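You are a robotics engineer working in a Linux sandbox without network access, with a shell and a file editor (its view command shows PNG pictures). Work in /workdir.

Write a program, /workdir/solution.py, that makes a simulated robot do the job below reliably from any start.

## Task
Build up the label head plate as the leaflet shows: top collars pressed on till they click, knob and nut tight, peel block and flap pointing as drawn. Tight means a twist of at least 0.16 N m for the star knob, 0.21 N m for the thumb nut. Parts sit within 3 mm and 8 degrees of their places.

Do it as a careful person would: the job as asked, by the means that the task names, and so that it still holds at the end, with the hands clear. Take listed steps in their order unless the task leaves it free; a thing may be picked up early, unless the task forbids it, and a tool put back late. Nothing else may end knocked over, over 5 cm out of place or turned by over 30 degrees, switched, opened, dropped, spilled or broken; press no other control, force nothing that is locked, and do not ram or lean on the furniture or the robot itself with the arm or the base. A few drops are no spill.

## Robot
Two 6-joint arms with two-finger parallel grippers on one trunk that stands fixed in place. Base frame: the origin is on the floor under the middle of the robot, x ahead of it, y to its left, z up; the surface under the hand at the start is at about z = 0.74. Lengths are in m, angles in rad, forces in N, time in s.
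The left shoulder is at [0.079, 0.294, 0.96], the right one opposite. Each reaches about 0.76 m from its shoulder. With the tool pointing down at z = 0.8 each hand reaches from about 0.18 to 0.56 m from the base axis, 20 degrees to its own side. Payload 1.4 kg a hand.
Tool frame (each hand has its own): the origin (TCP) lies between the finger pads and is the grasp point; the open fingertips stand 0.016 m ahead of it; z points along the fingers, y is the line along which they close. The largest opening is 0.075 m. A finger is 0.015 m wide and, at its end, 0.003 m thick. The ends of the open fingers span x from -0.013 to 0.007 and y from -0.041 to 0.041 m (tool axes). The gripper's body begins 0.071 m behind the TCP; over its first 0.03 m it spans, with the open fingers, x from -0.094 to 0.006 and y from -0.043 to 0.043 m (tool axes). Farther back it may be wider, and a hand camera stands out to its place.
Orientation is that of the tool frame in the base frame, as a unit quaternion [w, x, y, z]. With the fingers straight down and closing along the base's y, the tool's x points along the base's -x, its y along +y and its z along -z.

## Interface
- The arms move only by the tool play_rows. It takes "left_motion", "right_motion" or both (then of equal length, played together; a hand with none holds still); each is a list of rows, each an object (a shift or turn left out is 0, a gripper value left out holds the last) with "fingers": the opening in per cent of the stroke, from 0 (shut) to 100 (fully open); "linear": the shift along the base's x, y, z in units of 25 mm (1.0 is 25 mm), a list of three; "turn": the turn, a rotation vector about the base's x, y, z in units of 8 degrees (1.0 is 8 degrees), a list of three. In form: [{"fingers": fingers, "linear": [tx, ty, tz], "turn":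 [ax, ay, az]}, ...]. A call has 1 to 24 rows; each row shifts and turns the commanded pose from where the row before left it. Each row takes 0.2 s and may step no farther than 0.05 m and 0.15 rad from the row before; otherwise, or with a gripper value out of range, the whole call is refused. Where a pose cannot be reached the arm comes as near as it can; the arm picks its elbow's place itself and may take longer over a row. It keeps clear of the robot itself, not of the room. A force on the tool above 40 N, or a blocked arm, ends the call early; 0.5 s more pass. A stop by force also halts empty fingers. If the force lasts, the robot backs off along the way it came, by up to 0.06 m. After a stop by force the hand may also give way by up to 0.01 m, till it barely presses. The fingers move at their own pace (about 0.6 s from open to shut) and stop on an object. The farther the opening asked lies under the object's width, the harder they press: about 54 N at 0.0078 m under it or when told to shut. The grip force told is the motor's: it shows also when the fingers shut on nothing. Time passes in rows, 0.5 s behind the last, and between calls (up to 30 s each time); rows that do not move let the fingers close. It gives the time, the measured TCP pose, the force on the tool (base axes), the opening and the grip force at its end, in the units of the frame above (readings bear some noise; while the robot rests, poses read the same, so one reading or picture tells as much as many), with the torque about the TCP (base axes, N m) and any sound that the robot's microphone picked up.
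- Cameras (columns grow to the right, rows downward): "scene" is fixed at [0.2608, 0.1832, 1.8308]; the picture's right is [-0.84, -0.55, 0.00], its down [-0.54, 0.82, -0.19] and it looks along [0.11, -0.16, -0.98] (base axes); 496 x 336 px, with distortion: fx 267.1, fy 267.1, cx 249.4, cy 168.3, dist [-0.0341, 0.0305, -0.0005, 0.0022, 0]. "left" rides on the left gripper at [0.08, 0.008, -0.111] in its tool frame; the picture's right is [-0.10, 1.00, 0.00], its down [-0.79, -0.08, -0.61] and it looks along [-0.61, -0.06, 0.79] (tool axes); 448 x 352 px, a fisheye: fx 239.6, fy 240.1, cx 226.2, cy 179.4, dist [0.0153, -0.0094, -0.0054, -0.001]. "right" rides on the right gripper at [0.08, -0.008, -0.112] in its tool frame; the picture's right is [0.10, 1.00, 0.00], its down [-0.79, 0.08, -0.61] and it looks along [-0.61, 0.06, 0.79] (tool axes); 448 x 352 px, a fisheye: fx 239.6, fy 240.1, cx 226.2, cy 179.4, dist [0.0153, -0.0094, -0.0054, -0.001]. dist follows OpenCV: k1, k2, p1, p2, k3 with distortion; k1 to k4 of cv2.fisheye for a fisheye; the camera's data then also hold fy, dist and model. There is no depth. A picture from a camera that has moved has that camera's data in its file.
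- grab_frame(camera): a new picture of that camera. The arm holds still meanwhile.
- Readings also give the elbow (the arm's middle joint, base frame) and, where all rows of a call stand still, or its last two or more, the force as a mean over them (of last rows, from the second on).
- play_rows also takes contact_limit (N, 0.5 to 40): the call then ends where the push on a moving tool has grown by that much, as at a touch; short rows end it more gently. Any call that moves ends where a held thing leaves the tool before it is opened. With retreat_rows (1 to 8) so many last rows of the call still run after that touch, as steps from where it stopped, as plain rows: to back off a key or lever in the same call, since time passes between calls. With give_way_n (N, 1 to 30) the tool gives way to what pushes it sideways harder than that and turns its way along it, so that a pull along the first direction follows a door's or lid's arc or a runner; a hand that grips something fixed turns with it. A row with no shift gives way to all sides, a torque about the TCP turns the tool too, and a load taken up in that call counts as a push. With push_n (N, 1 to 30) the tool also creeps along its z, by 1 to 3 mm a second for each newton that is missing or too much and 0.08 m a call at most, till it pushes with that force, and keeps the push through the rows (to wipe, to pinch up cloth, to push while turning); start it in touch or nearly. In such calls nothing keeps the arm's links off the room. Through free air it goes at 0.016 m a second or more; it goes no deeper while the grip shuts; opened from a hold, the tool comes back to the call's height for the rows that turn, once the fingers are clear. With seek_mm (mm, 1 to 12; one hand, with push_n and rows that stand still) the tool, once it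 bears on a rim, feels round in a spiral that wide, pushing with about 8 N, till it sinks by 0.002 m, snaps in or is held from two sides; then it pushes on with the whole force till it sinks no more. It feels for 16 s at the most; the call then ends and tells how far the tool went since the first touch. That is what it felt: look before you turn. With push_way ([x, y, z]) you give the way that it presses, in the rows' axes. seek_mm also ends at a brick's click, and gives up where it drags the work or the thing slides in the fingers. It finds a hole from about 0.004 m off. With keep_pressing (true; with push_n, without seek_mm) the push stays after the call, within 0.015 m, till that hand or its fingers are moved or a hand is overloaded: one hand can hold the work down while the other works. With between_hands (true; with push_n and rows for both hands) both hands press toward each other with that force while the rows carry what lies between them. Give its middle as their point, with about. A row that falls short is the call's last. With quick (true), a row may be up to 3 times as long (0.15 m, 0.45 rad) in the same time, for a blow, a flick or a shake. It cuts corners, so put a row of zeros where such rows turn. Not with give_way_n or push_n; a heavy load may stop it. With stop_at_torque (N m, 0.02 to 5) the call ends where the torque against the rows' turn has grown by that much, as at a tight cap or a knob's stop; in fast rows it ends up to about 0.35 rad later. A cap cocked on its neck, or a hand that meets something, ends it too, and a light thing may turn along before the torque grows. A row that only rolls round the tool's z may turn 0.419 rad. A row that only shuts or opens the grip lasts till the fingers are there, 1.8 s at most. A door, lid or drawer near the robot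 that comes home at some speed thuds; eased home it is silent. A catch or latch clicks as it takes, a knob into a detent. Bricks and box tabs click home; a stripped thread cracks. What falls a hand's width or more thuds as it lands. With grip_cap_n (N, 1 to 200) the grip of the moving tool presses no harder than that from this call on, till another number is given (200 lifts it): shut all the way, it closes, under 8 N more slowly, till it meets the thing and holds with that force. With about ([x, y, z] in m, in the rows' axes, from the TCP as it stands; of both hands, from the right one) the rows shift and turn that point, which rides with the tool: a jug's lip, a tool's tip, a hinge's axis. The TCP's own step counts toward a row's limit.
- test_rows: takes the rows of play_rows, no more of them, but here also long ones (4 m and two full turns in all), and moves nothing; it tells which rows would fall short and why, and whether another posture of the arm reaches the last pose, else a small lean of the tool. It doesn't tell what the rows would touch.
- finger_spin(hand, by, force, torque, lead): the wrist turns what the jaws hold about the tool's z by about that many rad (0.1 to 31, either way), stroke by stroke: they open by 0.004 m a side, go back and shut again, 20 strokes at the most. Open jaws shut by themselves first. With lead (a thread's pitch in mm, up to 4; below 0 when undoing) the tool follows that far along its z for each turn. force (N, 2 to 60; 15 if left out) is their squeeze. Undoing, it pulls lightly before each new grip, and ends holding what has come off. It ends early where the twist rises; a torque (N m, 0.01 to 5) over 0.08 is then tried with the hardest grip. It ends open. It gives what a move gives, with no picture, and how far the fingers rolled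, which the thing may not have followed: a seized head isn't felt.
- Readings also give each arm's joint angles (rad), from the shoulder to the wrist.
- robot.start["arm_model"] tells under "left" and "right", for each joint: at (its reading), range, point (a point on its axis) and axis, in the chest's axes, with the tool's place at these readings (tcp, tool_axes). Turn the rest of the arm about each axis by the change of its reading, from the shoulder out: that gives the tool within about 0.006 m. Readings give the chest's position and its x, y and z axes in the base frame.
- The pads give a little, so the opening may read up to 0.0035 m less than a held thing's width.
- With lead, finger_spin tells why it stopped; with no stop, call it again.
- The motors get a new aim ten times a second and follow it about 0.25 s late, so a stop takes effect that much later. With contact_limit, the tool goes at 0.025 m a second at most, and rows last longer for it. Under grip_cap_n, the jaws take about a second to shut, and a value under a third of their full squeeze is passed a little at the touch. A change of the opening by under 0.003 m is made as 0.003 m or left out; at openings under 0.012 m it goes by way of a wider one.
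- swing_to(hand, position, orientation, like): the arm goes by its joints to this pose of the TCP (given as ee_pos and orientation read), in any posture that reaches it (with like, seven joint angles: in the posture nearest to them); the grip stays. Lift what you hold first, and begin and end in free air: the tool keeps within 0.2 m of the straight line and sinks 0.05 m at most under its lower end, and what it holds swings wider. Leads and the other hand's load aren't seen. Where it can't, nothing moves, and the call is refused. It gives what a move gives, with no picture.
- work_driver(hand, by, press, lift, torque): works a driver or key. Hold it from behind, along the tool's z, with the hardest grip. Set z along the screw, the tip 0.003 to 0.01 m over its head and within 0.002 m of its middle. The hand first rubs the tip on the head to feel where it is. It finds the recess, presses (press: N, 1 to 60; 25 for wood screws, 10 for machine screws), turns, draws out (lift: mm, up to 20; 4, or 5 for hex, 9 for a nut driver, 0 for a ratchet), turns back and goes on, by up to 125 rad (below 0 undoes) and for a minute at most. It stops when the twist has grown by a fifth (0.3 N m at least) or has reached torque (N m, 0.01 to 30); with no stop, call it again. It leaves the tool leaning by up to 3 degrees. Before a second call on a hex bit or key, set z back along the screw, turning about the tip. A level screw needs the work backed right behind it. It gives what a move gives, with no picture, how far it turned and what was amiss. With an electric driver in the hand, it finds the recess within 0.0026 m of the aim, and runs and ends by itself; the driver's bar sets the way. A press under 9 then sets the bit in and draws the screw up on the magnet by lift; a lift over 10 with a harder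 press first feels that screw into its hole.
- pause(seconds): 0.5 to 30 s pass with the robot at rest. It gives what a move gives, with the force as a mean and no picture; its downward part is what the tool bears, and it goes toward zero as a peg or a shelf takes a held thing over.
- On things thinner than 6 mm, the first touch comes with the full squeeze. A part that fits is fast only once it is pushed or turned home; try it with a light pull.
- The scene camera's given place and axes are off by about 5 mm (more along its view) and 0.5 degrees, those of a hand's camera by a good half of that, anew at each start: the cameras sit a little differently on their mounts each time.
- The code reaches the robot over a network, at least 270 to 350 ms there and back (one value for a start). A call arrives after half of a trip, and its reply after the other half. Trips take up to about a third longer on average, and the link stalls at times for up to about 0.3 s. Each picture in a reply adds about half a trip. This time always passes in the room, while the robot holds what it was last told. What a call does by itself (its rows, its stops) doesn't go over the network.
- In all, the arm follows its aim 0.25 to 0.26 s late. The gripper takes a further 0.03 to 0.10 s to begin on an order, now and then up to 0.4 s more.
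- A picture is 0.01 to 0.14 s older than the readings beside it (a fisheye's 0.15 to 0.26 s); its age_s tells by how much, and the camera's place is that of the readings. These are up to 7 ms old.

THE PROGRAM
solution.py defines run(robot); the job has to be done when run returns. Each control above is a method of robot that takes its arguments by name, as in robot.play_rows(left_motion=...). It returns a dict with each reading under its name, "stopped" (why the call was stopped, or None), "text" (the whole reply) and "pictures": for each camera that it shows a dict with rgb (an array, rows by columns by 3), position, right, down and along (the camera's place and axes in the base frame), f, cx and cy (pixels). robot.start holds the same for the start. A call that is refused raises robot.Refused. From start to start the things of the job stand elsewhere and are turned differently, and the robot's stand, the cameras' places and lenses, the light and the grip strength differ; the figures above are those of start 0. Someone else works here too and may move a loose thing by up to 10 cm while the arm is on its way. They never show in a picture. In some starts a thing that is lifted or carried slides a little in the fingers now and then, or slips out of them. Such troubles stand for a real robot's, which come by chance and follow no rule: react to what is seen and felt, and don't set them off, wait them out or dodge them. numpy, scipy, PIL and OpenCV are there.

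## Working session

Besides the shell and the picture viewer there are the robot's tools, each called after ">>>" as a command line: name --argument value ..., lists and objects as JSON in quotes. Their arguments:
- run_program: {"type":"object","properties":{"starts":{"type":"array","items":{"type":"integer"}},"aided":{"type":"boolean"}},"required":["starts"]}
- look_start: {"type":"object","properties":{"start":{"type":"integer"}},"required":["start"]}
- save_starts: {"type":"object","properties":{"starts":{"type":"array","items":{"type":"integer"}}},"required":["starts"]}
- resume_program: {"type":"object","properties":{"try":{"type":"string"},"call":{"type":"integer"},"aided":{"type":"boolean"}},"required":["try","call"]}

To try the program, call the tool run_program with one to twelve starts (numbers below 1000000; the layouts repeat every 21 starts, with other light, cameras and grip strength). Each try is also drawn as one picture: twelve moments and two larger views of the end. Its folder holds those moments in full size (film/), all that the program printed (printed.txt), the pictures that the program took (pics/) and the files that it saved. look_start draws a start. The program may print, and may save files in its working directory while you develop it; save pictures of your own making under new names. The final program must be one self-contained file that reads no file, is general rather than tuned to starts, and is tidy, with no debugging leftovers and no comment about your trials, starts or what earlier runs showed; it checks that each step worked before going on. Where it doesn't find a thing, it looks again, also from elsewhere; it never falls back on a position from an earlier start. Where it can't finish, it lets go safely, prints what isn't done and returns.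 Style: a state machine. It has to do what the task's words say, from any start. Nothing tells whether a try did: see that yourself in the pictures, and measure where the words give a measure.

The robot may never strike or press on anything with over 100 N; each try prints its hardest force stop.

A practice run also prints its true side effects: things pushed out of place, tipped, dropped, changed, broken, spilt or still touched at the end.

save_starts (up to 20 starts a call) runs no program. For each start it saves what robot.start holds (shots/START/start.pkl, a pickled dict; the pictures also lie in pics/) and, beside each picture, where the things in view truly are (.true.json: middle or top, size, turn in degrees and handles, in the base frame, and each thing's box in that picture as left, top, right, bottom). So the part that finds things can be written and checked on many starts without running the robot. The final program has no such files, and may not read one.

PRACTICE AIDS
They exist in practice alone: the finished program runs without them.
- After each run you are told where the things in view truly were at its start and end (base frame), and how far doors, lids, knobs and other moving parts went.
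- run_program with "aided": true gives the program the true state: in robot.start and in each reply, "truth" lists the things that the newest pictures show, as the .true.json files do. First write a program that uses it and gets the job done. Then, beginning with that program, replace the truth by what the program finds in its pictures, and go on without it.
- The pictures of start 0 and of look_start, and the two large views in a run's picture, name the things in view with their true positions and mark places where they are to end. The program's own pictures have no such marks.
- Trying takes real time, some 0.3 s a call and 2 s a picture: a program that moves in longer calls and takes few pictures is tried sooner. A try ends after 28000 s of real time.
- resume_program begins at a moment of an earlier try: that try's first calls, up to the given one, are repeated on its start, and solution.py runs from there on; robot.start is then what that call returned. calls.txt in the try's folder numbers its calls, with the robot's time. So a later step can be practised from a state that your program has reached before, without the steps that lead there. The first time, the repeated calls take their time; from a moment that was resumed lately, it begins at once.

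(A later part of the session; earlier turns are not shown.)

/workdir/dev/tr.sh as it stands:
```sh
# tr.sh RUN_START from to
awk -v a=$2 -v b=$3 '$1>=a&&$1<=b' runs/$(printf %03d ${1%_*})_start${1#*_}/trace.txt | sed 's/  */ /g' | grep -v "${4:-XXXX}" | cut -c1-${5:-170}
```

```bash
cd /workdir; sh dev/tr.sh 35_2 1093 1295 "see . plate [^|]*$" 260 | sed 's/see . plate [^|]*|/see/' | cut -c1-150
```

```text
1093 3001 DROP peel block from [ 367. -206.6 859.1] to [ 339. -208. 764.] tilt 180 on plate True
1093 3001 LOST peel block 1 
1094 3004 SEARCH peel block 1 
1104 3027 strays 3 0.99[ 340.8 -209.8 763.3] l180 0.99[ 340.8 -209.8 763.3] l180
1113 3078 strays 6 0.98[ 340.5 -209.3 763.7] l180 0.98[ 340.5 -209.3 763.7] l180
1113 3078 cpu 52
1113 3078 CHOOSE peel block 1 
1113 3078 PICK peel block 1 right tilt42 swing69 [ 342.3 -173.6 772.7]
1117 3113 see peel T n151 q1.00 s0.9 c0.4 err[ 1.7 0.2 17.6] yaw0.2 lean179/180
1120 3116 see peel T n153 q1.00 s2.5 c0.2 err[ 1.7 -0.7 18.3] yaw0.2 lean179/180
1123 3120 see peel T n154 q0.97 s1.7 c0.5 err[ 1.7 -0.6 18.2] yaw0.1 lean179/180
1124 3123 close True gap23.8 [ 0.8 -0. 11.1]
1124 3123 LIFT peel block 1 
1127 3125 see peel T n113 q0.83 s1.2 c0.2 err[ 2.9 0.6 18.2] yaw-0.1 lean178/178
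1127 3125 SET_DOWN peel block 1 
1132 3140 see peel T n114 q0.87 s1.1 c0.1 err[ 8.4 -1. 16.4] yaw1.1 lean134/135
1135 3149 SEARCH peel block 2 
1145 3172 strays 3 0.90[ 294. -400.8 746.7] l180 0.89[ 294.1 -400.6 746.7] l180
1154 3219 strays 6 0.97[ 294.5 -401. 747. ] l180 0.97[ 294.5 -401. 747. ] l180
1154 3219 cpu 46
1154 3219 CHOOSE peel block 2 
1154 3219 PICK peel block 2 right tilt0 swing-38 [ 311.1 -432.7 756. ]
1157 3244 see peel T n157 q0.91 s1.1 c0.5 err[ 3.5 -2.9 16.1] yaw0.6 lean177/180
1160 3248 see peel T n157 q0.80 s0.8 c0.8/n157 q0.80 s0.3 c0.8 err[ 3.7 -3. 16. ] yaw0.6 lean177/180
1163 3251 see peel T n157 q0.77 s1.3 c1.1/n157 q0.75 s0.3 c1.1 err[ 3.7 -3.1 16.2] yaw0.7 lean177/180
1164 3254 close True gap23.8 [-1.5 0. 9.5]
1164 3254 LIFT peel block 2 
1167 3257 see peel T n115 q0.88 s2.6 c0.8 err[ 3.3 -2.7 16.5] yaw0.0 lean177/179
1167 3257 SET_DOWN peel block 2 
1171 3265 see peel T n116 q0.89 s2.1 c1.0 err[ 8.8 -0.1 15.1] yaw1.9 lean131/132
1174 3274 SEARCH peel block 3 
1184 3296 strays 3 1.02[ 269.8 -709.4 747.9] l180 1.02[ 269.8 -709.4 747.9] l180
1193 3340 strays 6 1.00[ 269.9 -709.2 748.2] l180 1.00[ 269.9 -709.2 748.2] l180
1193 3340 cpu 40
1193 3340 CHOOSE peel block 3 
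1193 3340 PICK peel block 3 right tilt0 swing31 [ 300.5 -727.6 757.2]
1197 3370 see peel T n157 q0.82 s1.2 c0.7 err[ 5.8 -4.7 17.4] yaw-0.3 lean177/180
1199 3374 see peel T n157 q0.82 s4.7 c1.0/n157 q0.82 s2.9 c1.0 err[ 7.1 -3. 17.2] yaw-0.5 lean177/180
1201 3377 see peel T n157 q0.74 s3.0 c1.2/n157 q0.78 s2.5 c1.2 err[ 7.5 -2.8 17.1] yaw-0.5 lean177/180
1202 3379 close True gap23.8 [-1.2 0. 9.2]
1202 3379 LIFT peel block 3 
1205 3382 see peel T n114 q0.89 s1.6 c1.1 err[ 7.7 -1.8 17.3] yaw0.5 lean178/179
1205 3382 SET_DOWN peel block 3 
1208 3389 see peel T n115 q0.88 s1.7 c0.9 err[ 9.9 1.9 15.2] yaw2.4 lean131/132
1211 3398 SEARCH peel block 4 
1221 3419 strays 3 0.91[ 269.8 -708.6 748.8] l180 0.90[ 270.7 -708.5 748.1] l180
1231 3464 strays 6 0.94[ 270.1 -708.4 749. ] l180 0.93[ 270.1 -708.4 749. ] l180
1231 3464 cpu 46
1231 3464 CHOOSE peel block 4 
1231 3464 PICK peel block 4 right tilt0 swing30 [ 300.5 -727.1 758. ]
1234 3496 see peel T n157 q0.87 s1.0 c0.7 err[ 4.8 -4. 17.8] yaw0.4 lean177/180
1237 3500 see peel T n157 q0.85 s3.0 c0.9 err[ 5.1 -3.4 18.5] yaw0.4 lean177/180
1240 3503 see peel T n157 q0.78 s4.0 c1.2/n157 q0.81 s1.4 c1.2 err[ 6.9 -3. 17.8] yaw0.6 lean177/180
1242 3508 close True gap23.8 [-1. -0. 9.1]
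1242 3508 LIFT peel block 4 
1245 3511 see peel T n115 q0.87 s2.5 c1.1 err[ 6.9 -3. 18.2] yaw-0.6 lean178/179
1245 3511 SET_DOWN peel block 4 
1249 3520 see peel T n115 q0.75 s1.9 c0.9/n115 q0.74 s1.9 c1.0 err[-1. -6. 14.5] yaw-1.7 lean132/132
1252 3530 SEARCH peel block 5 
1262 3553 strays 3 0.97[ 360.6 -315.8 747.5] l180 0.97[ 360.7 -315.8 747.4] l180
1272 3596 strays 6 0.99[ 360.3 -316.2 747.4] l180 0.99[ 360.3 -316.2 747.4] l180
1272 3596 cpu 37
1272 3596 CHOOSE peel block 5 
1272 3596 PICK peel block 5 right tilt0 swing-56 [ 377.9 -347.4 756.4]
1275 3620 see peel T n157 q0.82 s1.3 c0.5 err[ 2.9 -2.8 16.7] yaw0.6 lean177/180
1278 3623 see peel T n157 q0.81 s1.1 c0.9 err[ 2.9 -2.9 17.1] yaw0.6 lean177/180
1281 3627 see peel T n200 q0.80 s1.1 c1.1 err[ 2.9 -2.9 17.2] yaw0.6 lean177/180
1282 3630 close True gap23.8 [-0.1 0. 9.6]
1282 3630 LIFT peel block 5 
1285 3632 see peel T n130 q0.87 s2.1 c0.9 err[ 2.7 -3.7 17.4] yaw-0.6 lean177/179
1285 3632 SET_DOWN peel block 5 
1289 3642 see peel T n116 q0.89 s1.8 c1.0 err[ 7.8 0.7 15.7] yaw2.1 lean132/133
1292 3651 RESULT peel block False None time 650 setdowns 5 searches 6
1292 3651 CHOOSE drive roller 1 
1292 3651 PICK drive roller 1 right tilt0 swing-0 [ 439.2 -384.3 744. ]
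1295 3658 stock flar flar flar guer guer guer clar clar drer clsc thut flap
```

```bash
cd /workdir; sh dev/tr.sh 35_10 503 915 "see . plate [^|]*$" 260 | sed 's/see . plate [^|]*|/see/' | grep -v "cpu\|LIFT\|CHOOSE" | cut -c1-140
```

```text
 503 1190 DROP flap from [ 424.3 -295.5 864.9] to [ 441. -221. 757.] tilt 92 on plate False
 503 1190 LOST flap 1 
 504 1193 SEARCH flap 1 
 514 1214 strays 3 0.65[ 442.5 -220.1 755.7] l92 0.65[ 442.5 -220.1 755.6] l92
 524 1245 strays 6 0.63[ 442.8 -220.2 756.1] l91 0.59[ 443. -220.4 756. ] l94
 524 1245 PICK flap 1 left tilt42 swing-4 [ 456.3 -238.7 750.4]
 531 1277 see flap T n96 q0.83 s1.9 c0.7 err[14.5 -0.7 7.1] yaw-0.4 lean86/92
 534 1280 see flap T n95 q0.84 s0.9 c0.6 err[14.5 -1. 7. ] yaw-0.4 lean86/92
 537 1284 see flap T n91 q0.79 s1.5 c1.0/n82 q0.70 s1.0 c0.9 err[14.7 -1.2 7. ] yaw-0.4 lean86/92
 539 1288 close True gap25.7 [3.1 0. 8.7]
 542 1291 see flap F n105 q0.28 s0.8 c1.3/n105 q0.30 s1.0 c1.3 err[ 9.8 -11.2 4.9] yaw-34.9 lean86/90
 542 1291 SET_DOWN flap 1 
 546 1300 see flap F n108 q0.31 s1.3 c0.6/n108 q0.32 s2.3 c0.4 err[ 9.2 -5.2 -3.5] yaw-12.1 lean22/145
 549 1310 SEARCH flap 2 
 558 1331 strays 3 0.67[273.8 163.4 744. ] l90 0.66[273.8 163.5 744.1] l89
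 567 1362 strays 6 0.72[273.5 163.5 744.3] l91 0.71[273.5 163.5 744.3] l91
 567 1362 PICK flap 2 left tilt0 swing-18 [295.6 155.7 747.7]
 570 1377 see flap T n74 q0.99 s1.2 c1.1 err[12.4 7.6 15. ] yaw-0.0 lean91/90
 573 1381 see flap T n74 q0.97 s1.1 c1.1 err[12.3 7.7 15.5] yaw0.1 lean91/90
 576 1384 see flap T n75 q0.89 s2.4 c1.0 err[12.1 7.8 15.8] yaw0.0 lean90/90
 577 1387 close True gap25.5 [-1. -0. 8.3]
 580 1389 see flap T n57 q0.91 s0.9 c1.2 err[12.9 7.5 16.1] yaw0.2 lean90/90
 580 1389 SET_DOWN flap 2 
 584 1402 see flap T n60 q0.93 s2.6 c1.4 err[-10. 1. 23.4] yaw0.3 lean131/49
 587 1411 SEARCH flap 3 
 597 1436 strays 3 0.75[295.9 143.6 745.2] l90 0.74[295.9 143.6 745.2] l90
 606 1465 strays 6 0.77[296.9 143. 745.4] l91 0.77[296.8 142.8 745.6] l91
 606 1465 PICK flap 3 left tilt0 swing-52 [281.7 160.8 748.9]
 609 1480 see flap T n85 q0.98 s0.9 c1.1 err[-11. -2.4 15.1] yaw-0.1 lean90/90
 612 1483 see flap T n85 q0.98 s1.3 c0.9 err[-11.2 -2.1 15.7] yaw-0.0 lean90/90
 615 1487 see flap T n81 q0.96 s1.7 c0.7 err[-11.2 -2. 15.6] yaw-0.1 lean90/90
 616 1490 close True gap25.5 [-0.8 0. 10.4]
 619 1492 see flap T n58 q0.81 s1.2 c1.0 err[-11.7 -2.3 16.5] yaw0.1 lean91/89
 619 1492 SET_DOWN flap 3 
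 623 1504 see flap T n57 q0.88 s1.2 c1.1 err[ 6.5 -0.2 4.2] yaw0.2 lean40/139
 626 1513 SEARCH flap 4 
 636 1536 strays 3 0.55[244. 202.7 742.9] l88
 644 1565 strays 6 0.68[243.8 201.8 744.3] l89 0.64[243.7 201.7 744.3] l89
 644 1565 PICK flap 4 left tilt-18 swing87 [221.6 194.1 747.3]
 645 1580 STOPPED short row 18 (row 18: the arm would meet the robot's body; short by 0.005 m and 0.122 rad)
 649 1588 see flap T n87 q0.93 s1.3 c0.8 err[-9. 8.5 14.2] yaw0.4 lean91/90
 652 1591 see flap T n85 q0.94 s2.3 c1.2 err[-8.9 8.5 15.5] yaw0.4 lean91/90
 655 1595 see flap T n85 q0.94 s2.8 c1.3 err[-9. 8.4 16.7] yaw0.3 lean91/90
 656 1597 close True gap25.5 [-0.4 -0. 8.5]
 659 1600 see flap T n49 q0.90 s2.4 c1.5 err[-9.3 8.2 18.1] yaw0.2 lean90/90
 659 1600 SET_DOWN flap 4 
 664 1615 see flap T n49 q0.86 s0.9 c1.7 err[ 4.5 -4.4 4.3] yaw-1.5 lean37/37
 668 1626 SEARCH flap 5 
 679 1651 strays 3 0.73[249.1 199.6 744.4] l90 0.73[249.1 199.6 744.4] l89
 689 1682 strays 6 0.72[250. 199.6 744.6] l91 0.72[250.1 199.6 744.3] l90
 689 1682 PICK flap 5 left tilt0 swing77 [251.3 223. 748. ]
 693 1703 see flap T n76 q0.99 s1.0 c1.1 err[-7.5 8.6 15.1] yaw0.0 lean90/90
 696 1706 see flap T n74 q0.95 s1.3 c1.0 err[-7.8 8.6 16. ] yaw0.2 lean91/90
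 699 1710 see flap T n74 q0.96 s0.8 c0.9 err[-7.9 8.5 16.3] yaw0.2 lean91/90
 700 1712 close True gap25.5 [0.4 0. 9.1]
 703 1715 see flap T n60 q0.95 s1.5 c1.3 err[-8. 8.8 16.7] yaw0.2 lean90/90
 703 1715 SET_DOWN flap 5 
 707 1723 see flap T n60 q0.90 s1.4 c1.3 err[-10.4 1.1 22. ] yaw0.6 lean127/53
 710 1733 RESULT flap False None time 543 setdowns 5 searches 6
 710 1733 PICK peel block 1 right tilt0 swing-76 [ 413.2 -496.7 743.9]
 715 1746 stock flar flar flar guer guer guer clar clar clar drer clsc stob peck thut
 715 1746 PICK peel block 2 right tilt0 swing-76 [ 423.9 -444.7 744. ]
 718 1752 stock flar flar flar guer guer guer clar clar clar drer clsc stob peck thut
 721 1759 see peel T n154 q0.76 s1.4 c1.0/n154 q0.76 s0.6 c1.0 err[ 0.3 -2.5 -0.1] yaw-0.6 lean0/0
 724 1762 see peel T n154 q0.64 s0.8 c1.0/n154 q0.68 s0.7 c1.1 err[ 0.2 -2.5 -0.1] yaw-0.6 lean0/0
 726 1767 close True gap23.8 [-0.4 -0. 8.3]
 729 1770 see peel T n105 q0.83 s1.2 c1.1 err[-0.3 -0.7 0.3] yaw0.3 lean2/2
 733 1779 DROP peel block from [ 359.4 -264.7 858.8] to [ 379. -218. 767.] tilt 90 on plate True
 733 1779 LOST peel block 1 
 734 1782 SEARCH peel block 1 
 744 1804 strays 3 0.89[ 380.6 -217.1 766.2] l87 0.83[ 380.9 -216.7 765.2] l86
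 754 1848 strays 6 0.81[ 380. -216.4 765.8] l87 0.81[ 380.1 -216.5 765.6] l87
 754 1848 PICK peel block 1 right tilt0 swing-49 [ 345.4 -203.6 766. ]
 757 1870 see peel T n116 q0.90 s1.6 c0.8 err[-4.5 -7.1 10.1] yaw-0.0 lean87/90
 760 1874 see peel T n115 q0.77 s1.0 c1.1/n115 q0.77 s0.8 c1.1 err[-4.7 -7. 10.7] yaw-0.0 lean86/90
 763 1877 see peel T n115 q0.78 s1.4 c1.2/n115 q0.83 s1.0 c1.2 err[-4.7 -7. 10.6] yaw-0.1 lean86/90
 764 1884 close True gap27.5 [-0.1 -0.1 9.6]
 767 1887 see peel T n118 q0.42 s4.0 c1.3/n89 q0.70 s4.1 c1.2 err[-4.5 -8.2 9.7] yaw-1.6 lean84/92
 767 1887 SET_DOWN peel block 1 
 769 1896 LOST peel block 2 
 770 1898 SEARCH peel block 2 
 781 1922 strays 3 0.69[ 435.1 -227.9 778.3] l84 0.61[ 587. -229.7 754.6] l170
 791 1968 strays 6 
 791 1968 ARRANGE peel block 1 
 791 1968 PICK peel block 2 right tilt0 swing-50 [ 402.4 -213. 770. ]
 794 1986 see peel F n98 q0.31 s1.9 c1.5/n98 q0.36 s1.9 c1.4 err[-153. -4.2 22. ] yaw2.0 lean84/172
 797 1990 see peel F n91 q0.24 s3.2 c1.4/n93 q0.37 s2.2 c1.4 err[-153. -4.2 22. ] yaw2.0 lean84/172
 800 1993 see peel F n84 q0.37 s3.7 c1.4/n97 q0.32 s2.4 c1.4 err[-153. -4.2 22. ] yaw2.0 lean84/172
 801 1996 close False gap0.0 
 803 2000 SEARCH peel block 3 
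 812 2019 strays 3 
 816 2047 strays 1 0.76[ 418.2 -207.1 764.4] l88 0.60[ 437.5 -222.7 767.3] l93
 826 2081 strays 3 0.56[ 412.3 -213.2 777.5] l71
 835 2124 strays 6 
 835 2124 PICK peel block 3 right tilt0 swing-51 [ 434.9 -242.3 779.6]
 838 2142 see peel F n191 q0.49 s3.7 c1.2/n191 q0.49 s4.0 c1.3 err[-120.5 -33.4 31.6] yaw-177.7 lean71/172
 841 2146 see peel F n190 q0.38 s2.9 c1.4/n187 q0.47 s3.5 c1.2 err[-120.5 -33.4 31.6] yaw-177.7 lean71/172
 844 2150 see peel F n189 q0.39 s2.7 c1.4/n189 q0.43 s2.9 c1.3 err[-120.5 -33.4 31.6] yaw-177.7 lean71/172
 845 2152 close False gap0.0 
 847 2157 SEARCH peel block 4 
 856 2177 strays 3 0.57[ 421.3 -218.4 776.4] l73
 866 2218 strays 6 
 866 2218 PICK peel block 4 right tilt0 swing-51 [ 443.1 -247.9 779.8]
 869 2235 see peel F n189 q0.42 s3.5 c1.3/n172 q0.53 s3.6 c1.2 err[-112.2 -39.1 31.8] yaw-179.1 lean73/172
 872 2239 see peel F n189 q0.41 s3.7 c1.3/n102 q0.34 s3.0 c1.5 err[-112.2 -39.1 31.8] yaw-179.1 lean73/172
 875 2242 see peel F n191 q0.37 s3.3 c1.1/n189 q0.40 s2.8 c1.2 err[-112.2 -39.1 31.8] yaw-179.1 lean73/172
 876 2245 close False gap0.0 
 878 2249 SEARCH peel block 5 
 889 2271 strays 3 0.61[ 427.1 -220.2 771.3] l80
 899 2314 strays 6 
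 899 2314 PICK peel block 5 right tilt0 swing-49 [ 449.9 -249.2 772.3]
 902 2334 see peel F n101 q0.50 s3.0 c1.5/n99 q0.48 s2.1 c1.4 err[-105.5 -40.4 24.3] yaw-177.0 lean80/172
 905 2338 see peel T n86 q0.73 s4.1 c1.3/n95 q0.41 s2.2 c1.6 err[-101.9 -39.7 22.1] yaw-176.7 lean88/172
 908 2341 see peel T n82 q0.59 s3.3 c1.5/n82 q0.72 s3.6 c1.5 err[-100.6 -40.7 19.7] yaw-176.8 lean88/172
 910 2346 close False gap0.0 
 912 2350 RESULT peel block False None time 571 setdowns 1 searches 6
 912 2350 PICK drive roller 1 right tilt16 swing-15 [ 355.2 -431.7 744. ]
 915 2355 stock flar flar flar guer guer guer clar clar clar drer clsc stob thut
```

```bash
cd /workdir; sh dev/tr.sh 35_5 408 605 "see . plate [^|]*$" 260 | sed 's/see . plate [^|]*|/see/' | grep -v "cpu\|LIFT\|CHOOSE" | cut -c1-140; echo; sh dev/tr.sh 35_10 419 480 "see . plate [^|]*$" 260 | sed 's/see . plate [^|]*|/see/' | grep -v "cpu\|LIFT\|CHOOSE" | cut -c1-140; cat dev/ov.py
```

```text
 408 1012 DROP thumb nut from [ 494.3 -285.9 863.4] to [ 482. -325. 752.] tilt 0 on plate False
 408 1012 LOST thumb nut 1 
 409 1015 SEARCH thumb nut 1 
 419 1035 strays 3 0.96[ 488.8 -330.8 751. ] l0 0.89[ 489.1 -330.3 752.3] l6
 429 1063 strays 6 0.60[ 490.1 -330.3 755.7] l49 0.60[ 489.8 -330.9 756.8] l52
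 429 1063 PICK thumb nut 1 right tilt12 swing16 [ 496. -329. 750.4]
 433 1077 see thumb T n61 q0.68 s1.1 c0.3/n61 q0.62 s0.9 c0.3 err[14.1 -4.4 7. ] yaw-0.0 lean46/0
 435 1081 see thumb T n58 q0.67 s1.3 c0.5/n58 q0.75 s0.6 c0.5 err[13.9 -4.5 6.6] yaw0.0 lean46/0
 438 1084 see thumb T n44 q0.62 s0.8 c0.7/n44 q0.65 s0.9 c0.7 err[13.5 -4.6 7.1] yaw-0.0 lean46/0
 439 1086 close True gap26.4 [0.6 0. 8.5]
 442 1089 see thumb F n36 q0.42 s0.8 c0.7/n35 q0.57 s1.3 c0.8 err[13.6 -3.1 7.7] yaw0.0 lean44/2
 442 1089 SET_DOWN thumb nut 1 
 446 1100 see thumb F n35 q0.43 s0.7 c0.9/n34 q0.65 s1.4 c0.9 err[ 3.5 -8.3 4.2] yaw0.0 lean1/44
 450 1110 SEARCH thumb nut 2 
 460 1133 strays 3 0.73[ 376.1 -503.2 746.5] l0 0.56[ 377.5 -500.3 751. ] l180
 469 1162 strays 6 0.91[ 377.1 -499.6 751. ] l48 0.72[ 376.9 -499.5 751.6] l49
 469 1162 PICK thumb nut 2 right tilt-12 swing-78 [ 379.1 -494. 745.6]
 472 1178 see thumb T n78 q0.87 s1.0 c0.8 err[ 7.2 -0.3 2.3] yaw0.0 lean49/48
 475 1182 see thumb T n78 q0.85 s1.1 c0.8 err[ 7. -0.4 2.4] yaw0.0 lean49/48
 478 1185 see thumb T n77 q0.88 s0.6 c0.9 err[ 7. -0.3 2.5] yaw0.0 lean49/48
 480 1190 close True gap26.0 [0.7 0. 9.3]
 483 1192 see thumb T n60 q0.97 s3.0 c0.6 err[ 7.3 -0.1 2.1] yaw0.0 lean49/49
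 483 1192 SET_DOWN thumb nut 2 
 487 1204 see thumb T n60 q0.89 s0.7 c0.8 err[ 9.6 -3.1 -0. ] yaw-0.0 lean1/1
 490 1212 SEARCH thumb nut 3 
 499 1232 strays 3 1.00[ 423.9 -201.2 747. ] l0 0.98[ 424. -201.2 746.6] l0
 509 1262 strays 6 0.98[ 425.6 -200.7 748.7] l0 0.96[ 425.6 -200.6 748.7] l0
 509 1262 PICK thumb nut 3 right tilt0 swing0 [ 425.6 -200.7 740. ]
 513 1279 stock flar flar flar guer guer clar clar clar drer clsc stob peck thut flap
 515 1285 see thumb T n63 q0.85 s0.6 c1.0 err[ 7.6 -4. -0.1] yaw-0.0 lean0/0
 518 1288 see thumb T n63 q0.82 s0.4 c1.3 err[ 7.7 -4. -0.1] yaw-0.0 lean0/0
 519 1290 close True gap26.4 [0.4 0. 9.3]
 520 1292 STOPPED stopped in row 6 (right hand): the held thing left the tool; the commanded pose is now the measured one
 520 1292 LOST thumb nut 2 
 521 1295 SEARCH thumb nut 4 
 530 1312 strays 3 0.69[ 380.2 -208.8 742.1] l0 0.63[ 380.3 -208.9 742.4] l3
 539 1343 strays 6 0.90[ 380.3 -208.9 747.8] l180 0.70[ 380.3 -209. 742.4] l0
 539 1343 PICK thumb nut 4 right tilt48 swing0 [ 380.3 -208.9 755.8]
 543 1364 see thumb T n100 q0.80 s1.1 c0.6/n101 q0.78 s1.2 c0.6 err[ 7.7 -4.2 15.6] yaw-0.0 lean177/180
 546 1367 see thumb T n100 q0.77 s1.9 c0.9/n101 q0.76 s0.8 c0.9 err[ 7.1 -4.2 16.2] yaw-0.0 lean177/180
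 549 1371 see thumb T n100 q0.74 s1.7 c1.5/n100 q0.76 s1.3 c1.5 err[ 7.3 -4.1 16.2] yaw-0.0 lean178/180
 550 1373 close True gap26.8 [ 3.6 0. 13.5]
 553 1376 see thumb T n85 q0.72 s2.4 c1.5/n86 q0.79 s1.0 c1.5 err[ 7.6 -3.4 16.7] yaw-0.0 lean179/179
 553 1376 SET_DOWN thumb nut 3 
 557 1390 see thumb T n85 q0.79 s0.8 c0.5/n85 q0.76 s0.8 c0.5 err[ 2.3 -11.4 8.2] yaw0.0 lean93/92
 560 1399 SEARCH thumb nut 5 
 570 1422 strays 3 0.56[ 378.8 -500.7 754.4] l79
 579 1450 strays 6 0.73[ 378.2 -502.5 753.9] l89 0.64[ 378.2 -501.7 754.5] l83
 579 1450 PICK thumb nut 5 right tilt42 swing-89 [ 374.2 -509.5 753.7]
 582 1462 see thumb F n63 q0.93 s1.2 c2.0 err[ 2.2 -12.5 7.7] yaw0.0 lean89/90
 585 1466 see thumb T n62 q0.88 s1.5 c1.6 err[ 0.8 -12.8 9.3] yaw0.0 lean90/90
 588 1469 see thumb T n61 q0.89 s1.0 c1.4 err[ 0.6 -12.7 9.5] yaw0.0 lean90/90
 590 1474 close True gap26.8 [-1.6 -0. 7.5]
 593 1476 see thumb T n45 q0.83 s2.5 c0.8 err[ 0.5 -13.5 9.6] yaw0.0 lean91/90
 593 1476 SET_DOWN thumb nut 4 
 597 1486 see thumb T n44 q0.91 s1.0 c0.1 err[ 5.3 -5.2 1.2] yaw-0.0 lean9/9
 601 1496 RESULT thumb nut False None time 484 setdowns 4 searches 6
 601 1496 PICK flap 1 right tilt16 swing59 [ 580.6 -285.7 743.9]

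 419 988 DROP thumb nut from [ 413.5 -425.2 860. ] to [ 392. -407. 752.] tilt 180 on plate False
 419 988 LOST thumb nut 1 
 420 991 SEARCH thumb nut 1 
 430 1011 strays 3 0.66[ 392. -408.2 748.1] l0 0.65[ 392. -408.2 747.9] l0
 440 1041 strays 6 0.62[ 391.4 -407.8 747.4] l0 0.60[ 391.4 -407.8 747.4] l0
 440 1041 PICK thumb nut 1 right tilt38 swing-91 [ 391.4 -407.8 744. ]
 443 1054 stock flar flar flar guer guer guer clar clar clar drer stob peck flap
 443 1054 SEARCH thumb nut 2 
 454 1081 strays 3 0.65[ 391.8 -408.3 757.3] l65 0.62[ 391.7 -407.6 748.4] l0
 464 1111 strays 6 0.62[ 391.5 -408.1 747.8] l0 0.62[ 391.4 -408.1 747.9] l0
 464 1111 PICK thumb nut 2 right tilt33 swing-76 [ 391.5 -408.1 744. ]
 467 1125 stock flar flar flar guer guer guer clar clar clar drer stob peck thut flap
 470 1132 see thumb F n74 q0.46 s0.5 c0.9/n74 q0.46 s1.5 c0.3 err[-1.4 0.8 -0.1] yaw-0.0 lean0/180
 473 1135 see thumb F n76 q0.44 s0.7 c1.2/n76 q0.42 s2.0 c1.5 err[-0.4 0.8 -0.1] yaw-0.0 lean0/180
 475 1139 close True gap26.7 [ 0.9 -0. 11. ]
 478 1142 see thumb F n57 q0.35 s0.4 c1.4/n59 q0.41 s0.8 c1.1 err[-1.8 1.9 -0.2] yaw-0.0 lean2/179
 479 1142 RESULT thumb nut True 179 time 155 setdowns 0 searches 2
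 479 1142 SET_DOWN thumb nut 0 
# ov.py RUN CALL... : pictures with the last fits drawn in
exec(open('dev/lib.py').read())
run=sys.argv[1]; L=M.log(run); F=pickle.load(open(M.rundir(run)+'/fits.pkl','rb')); base=min(k[0] for k in snaps(run)); ims=[]
for c in sys.argv[2:]:
    c,*box=map(int,c.split(',')); i=c-base
    while L[i][0]!='grab_frame': i-=1
    rgb=list(L[i][2]['pictures'].values())[0]['rgb']
    z=1.4 if not box else 220/box[2]
    ims.append(M.lab(overlay(rgb,[f[2:5] for f in F if f[0]==c],z,box or None),c))
M.mont(ims,2 if len(ims)<5 else 3,'tmp/a.png')
```

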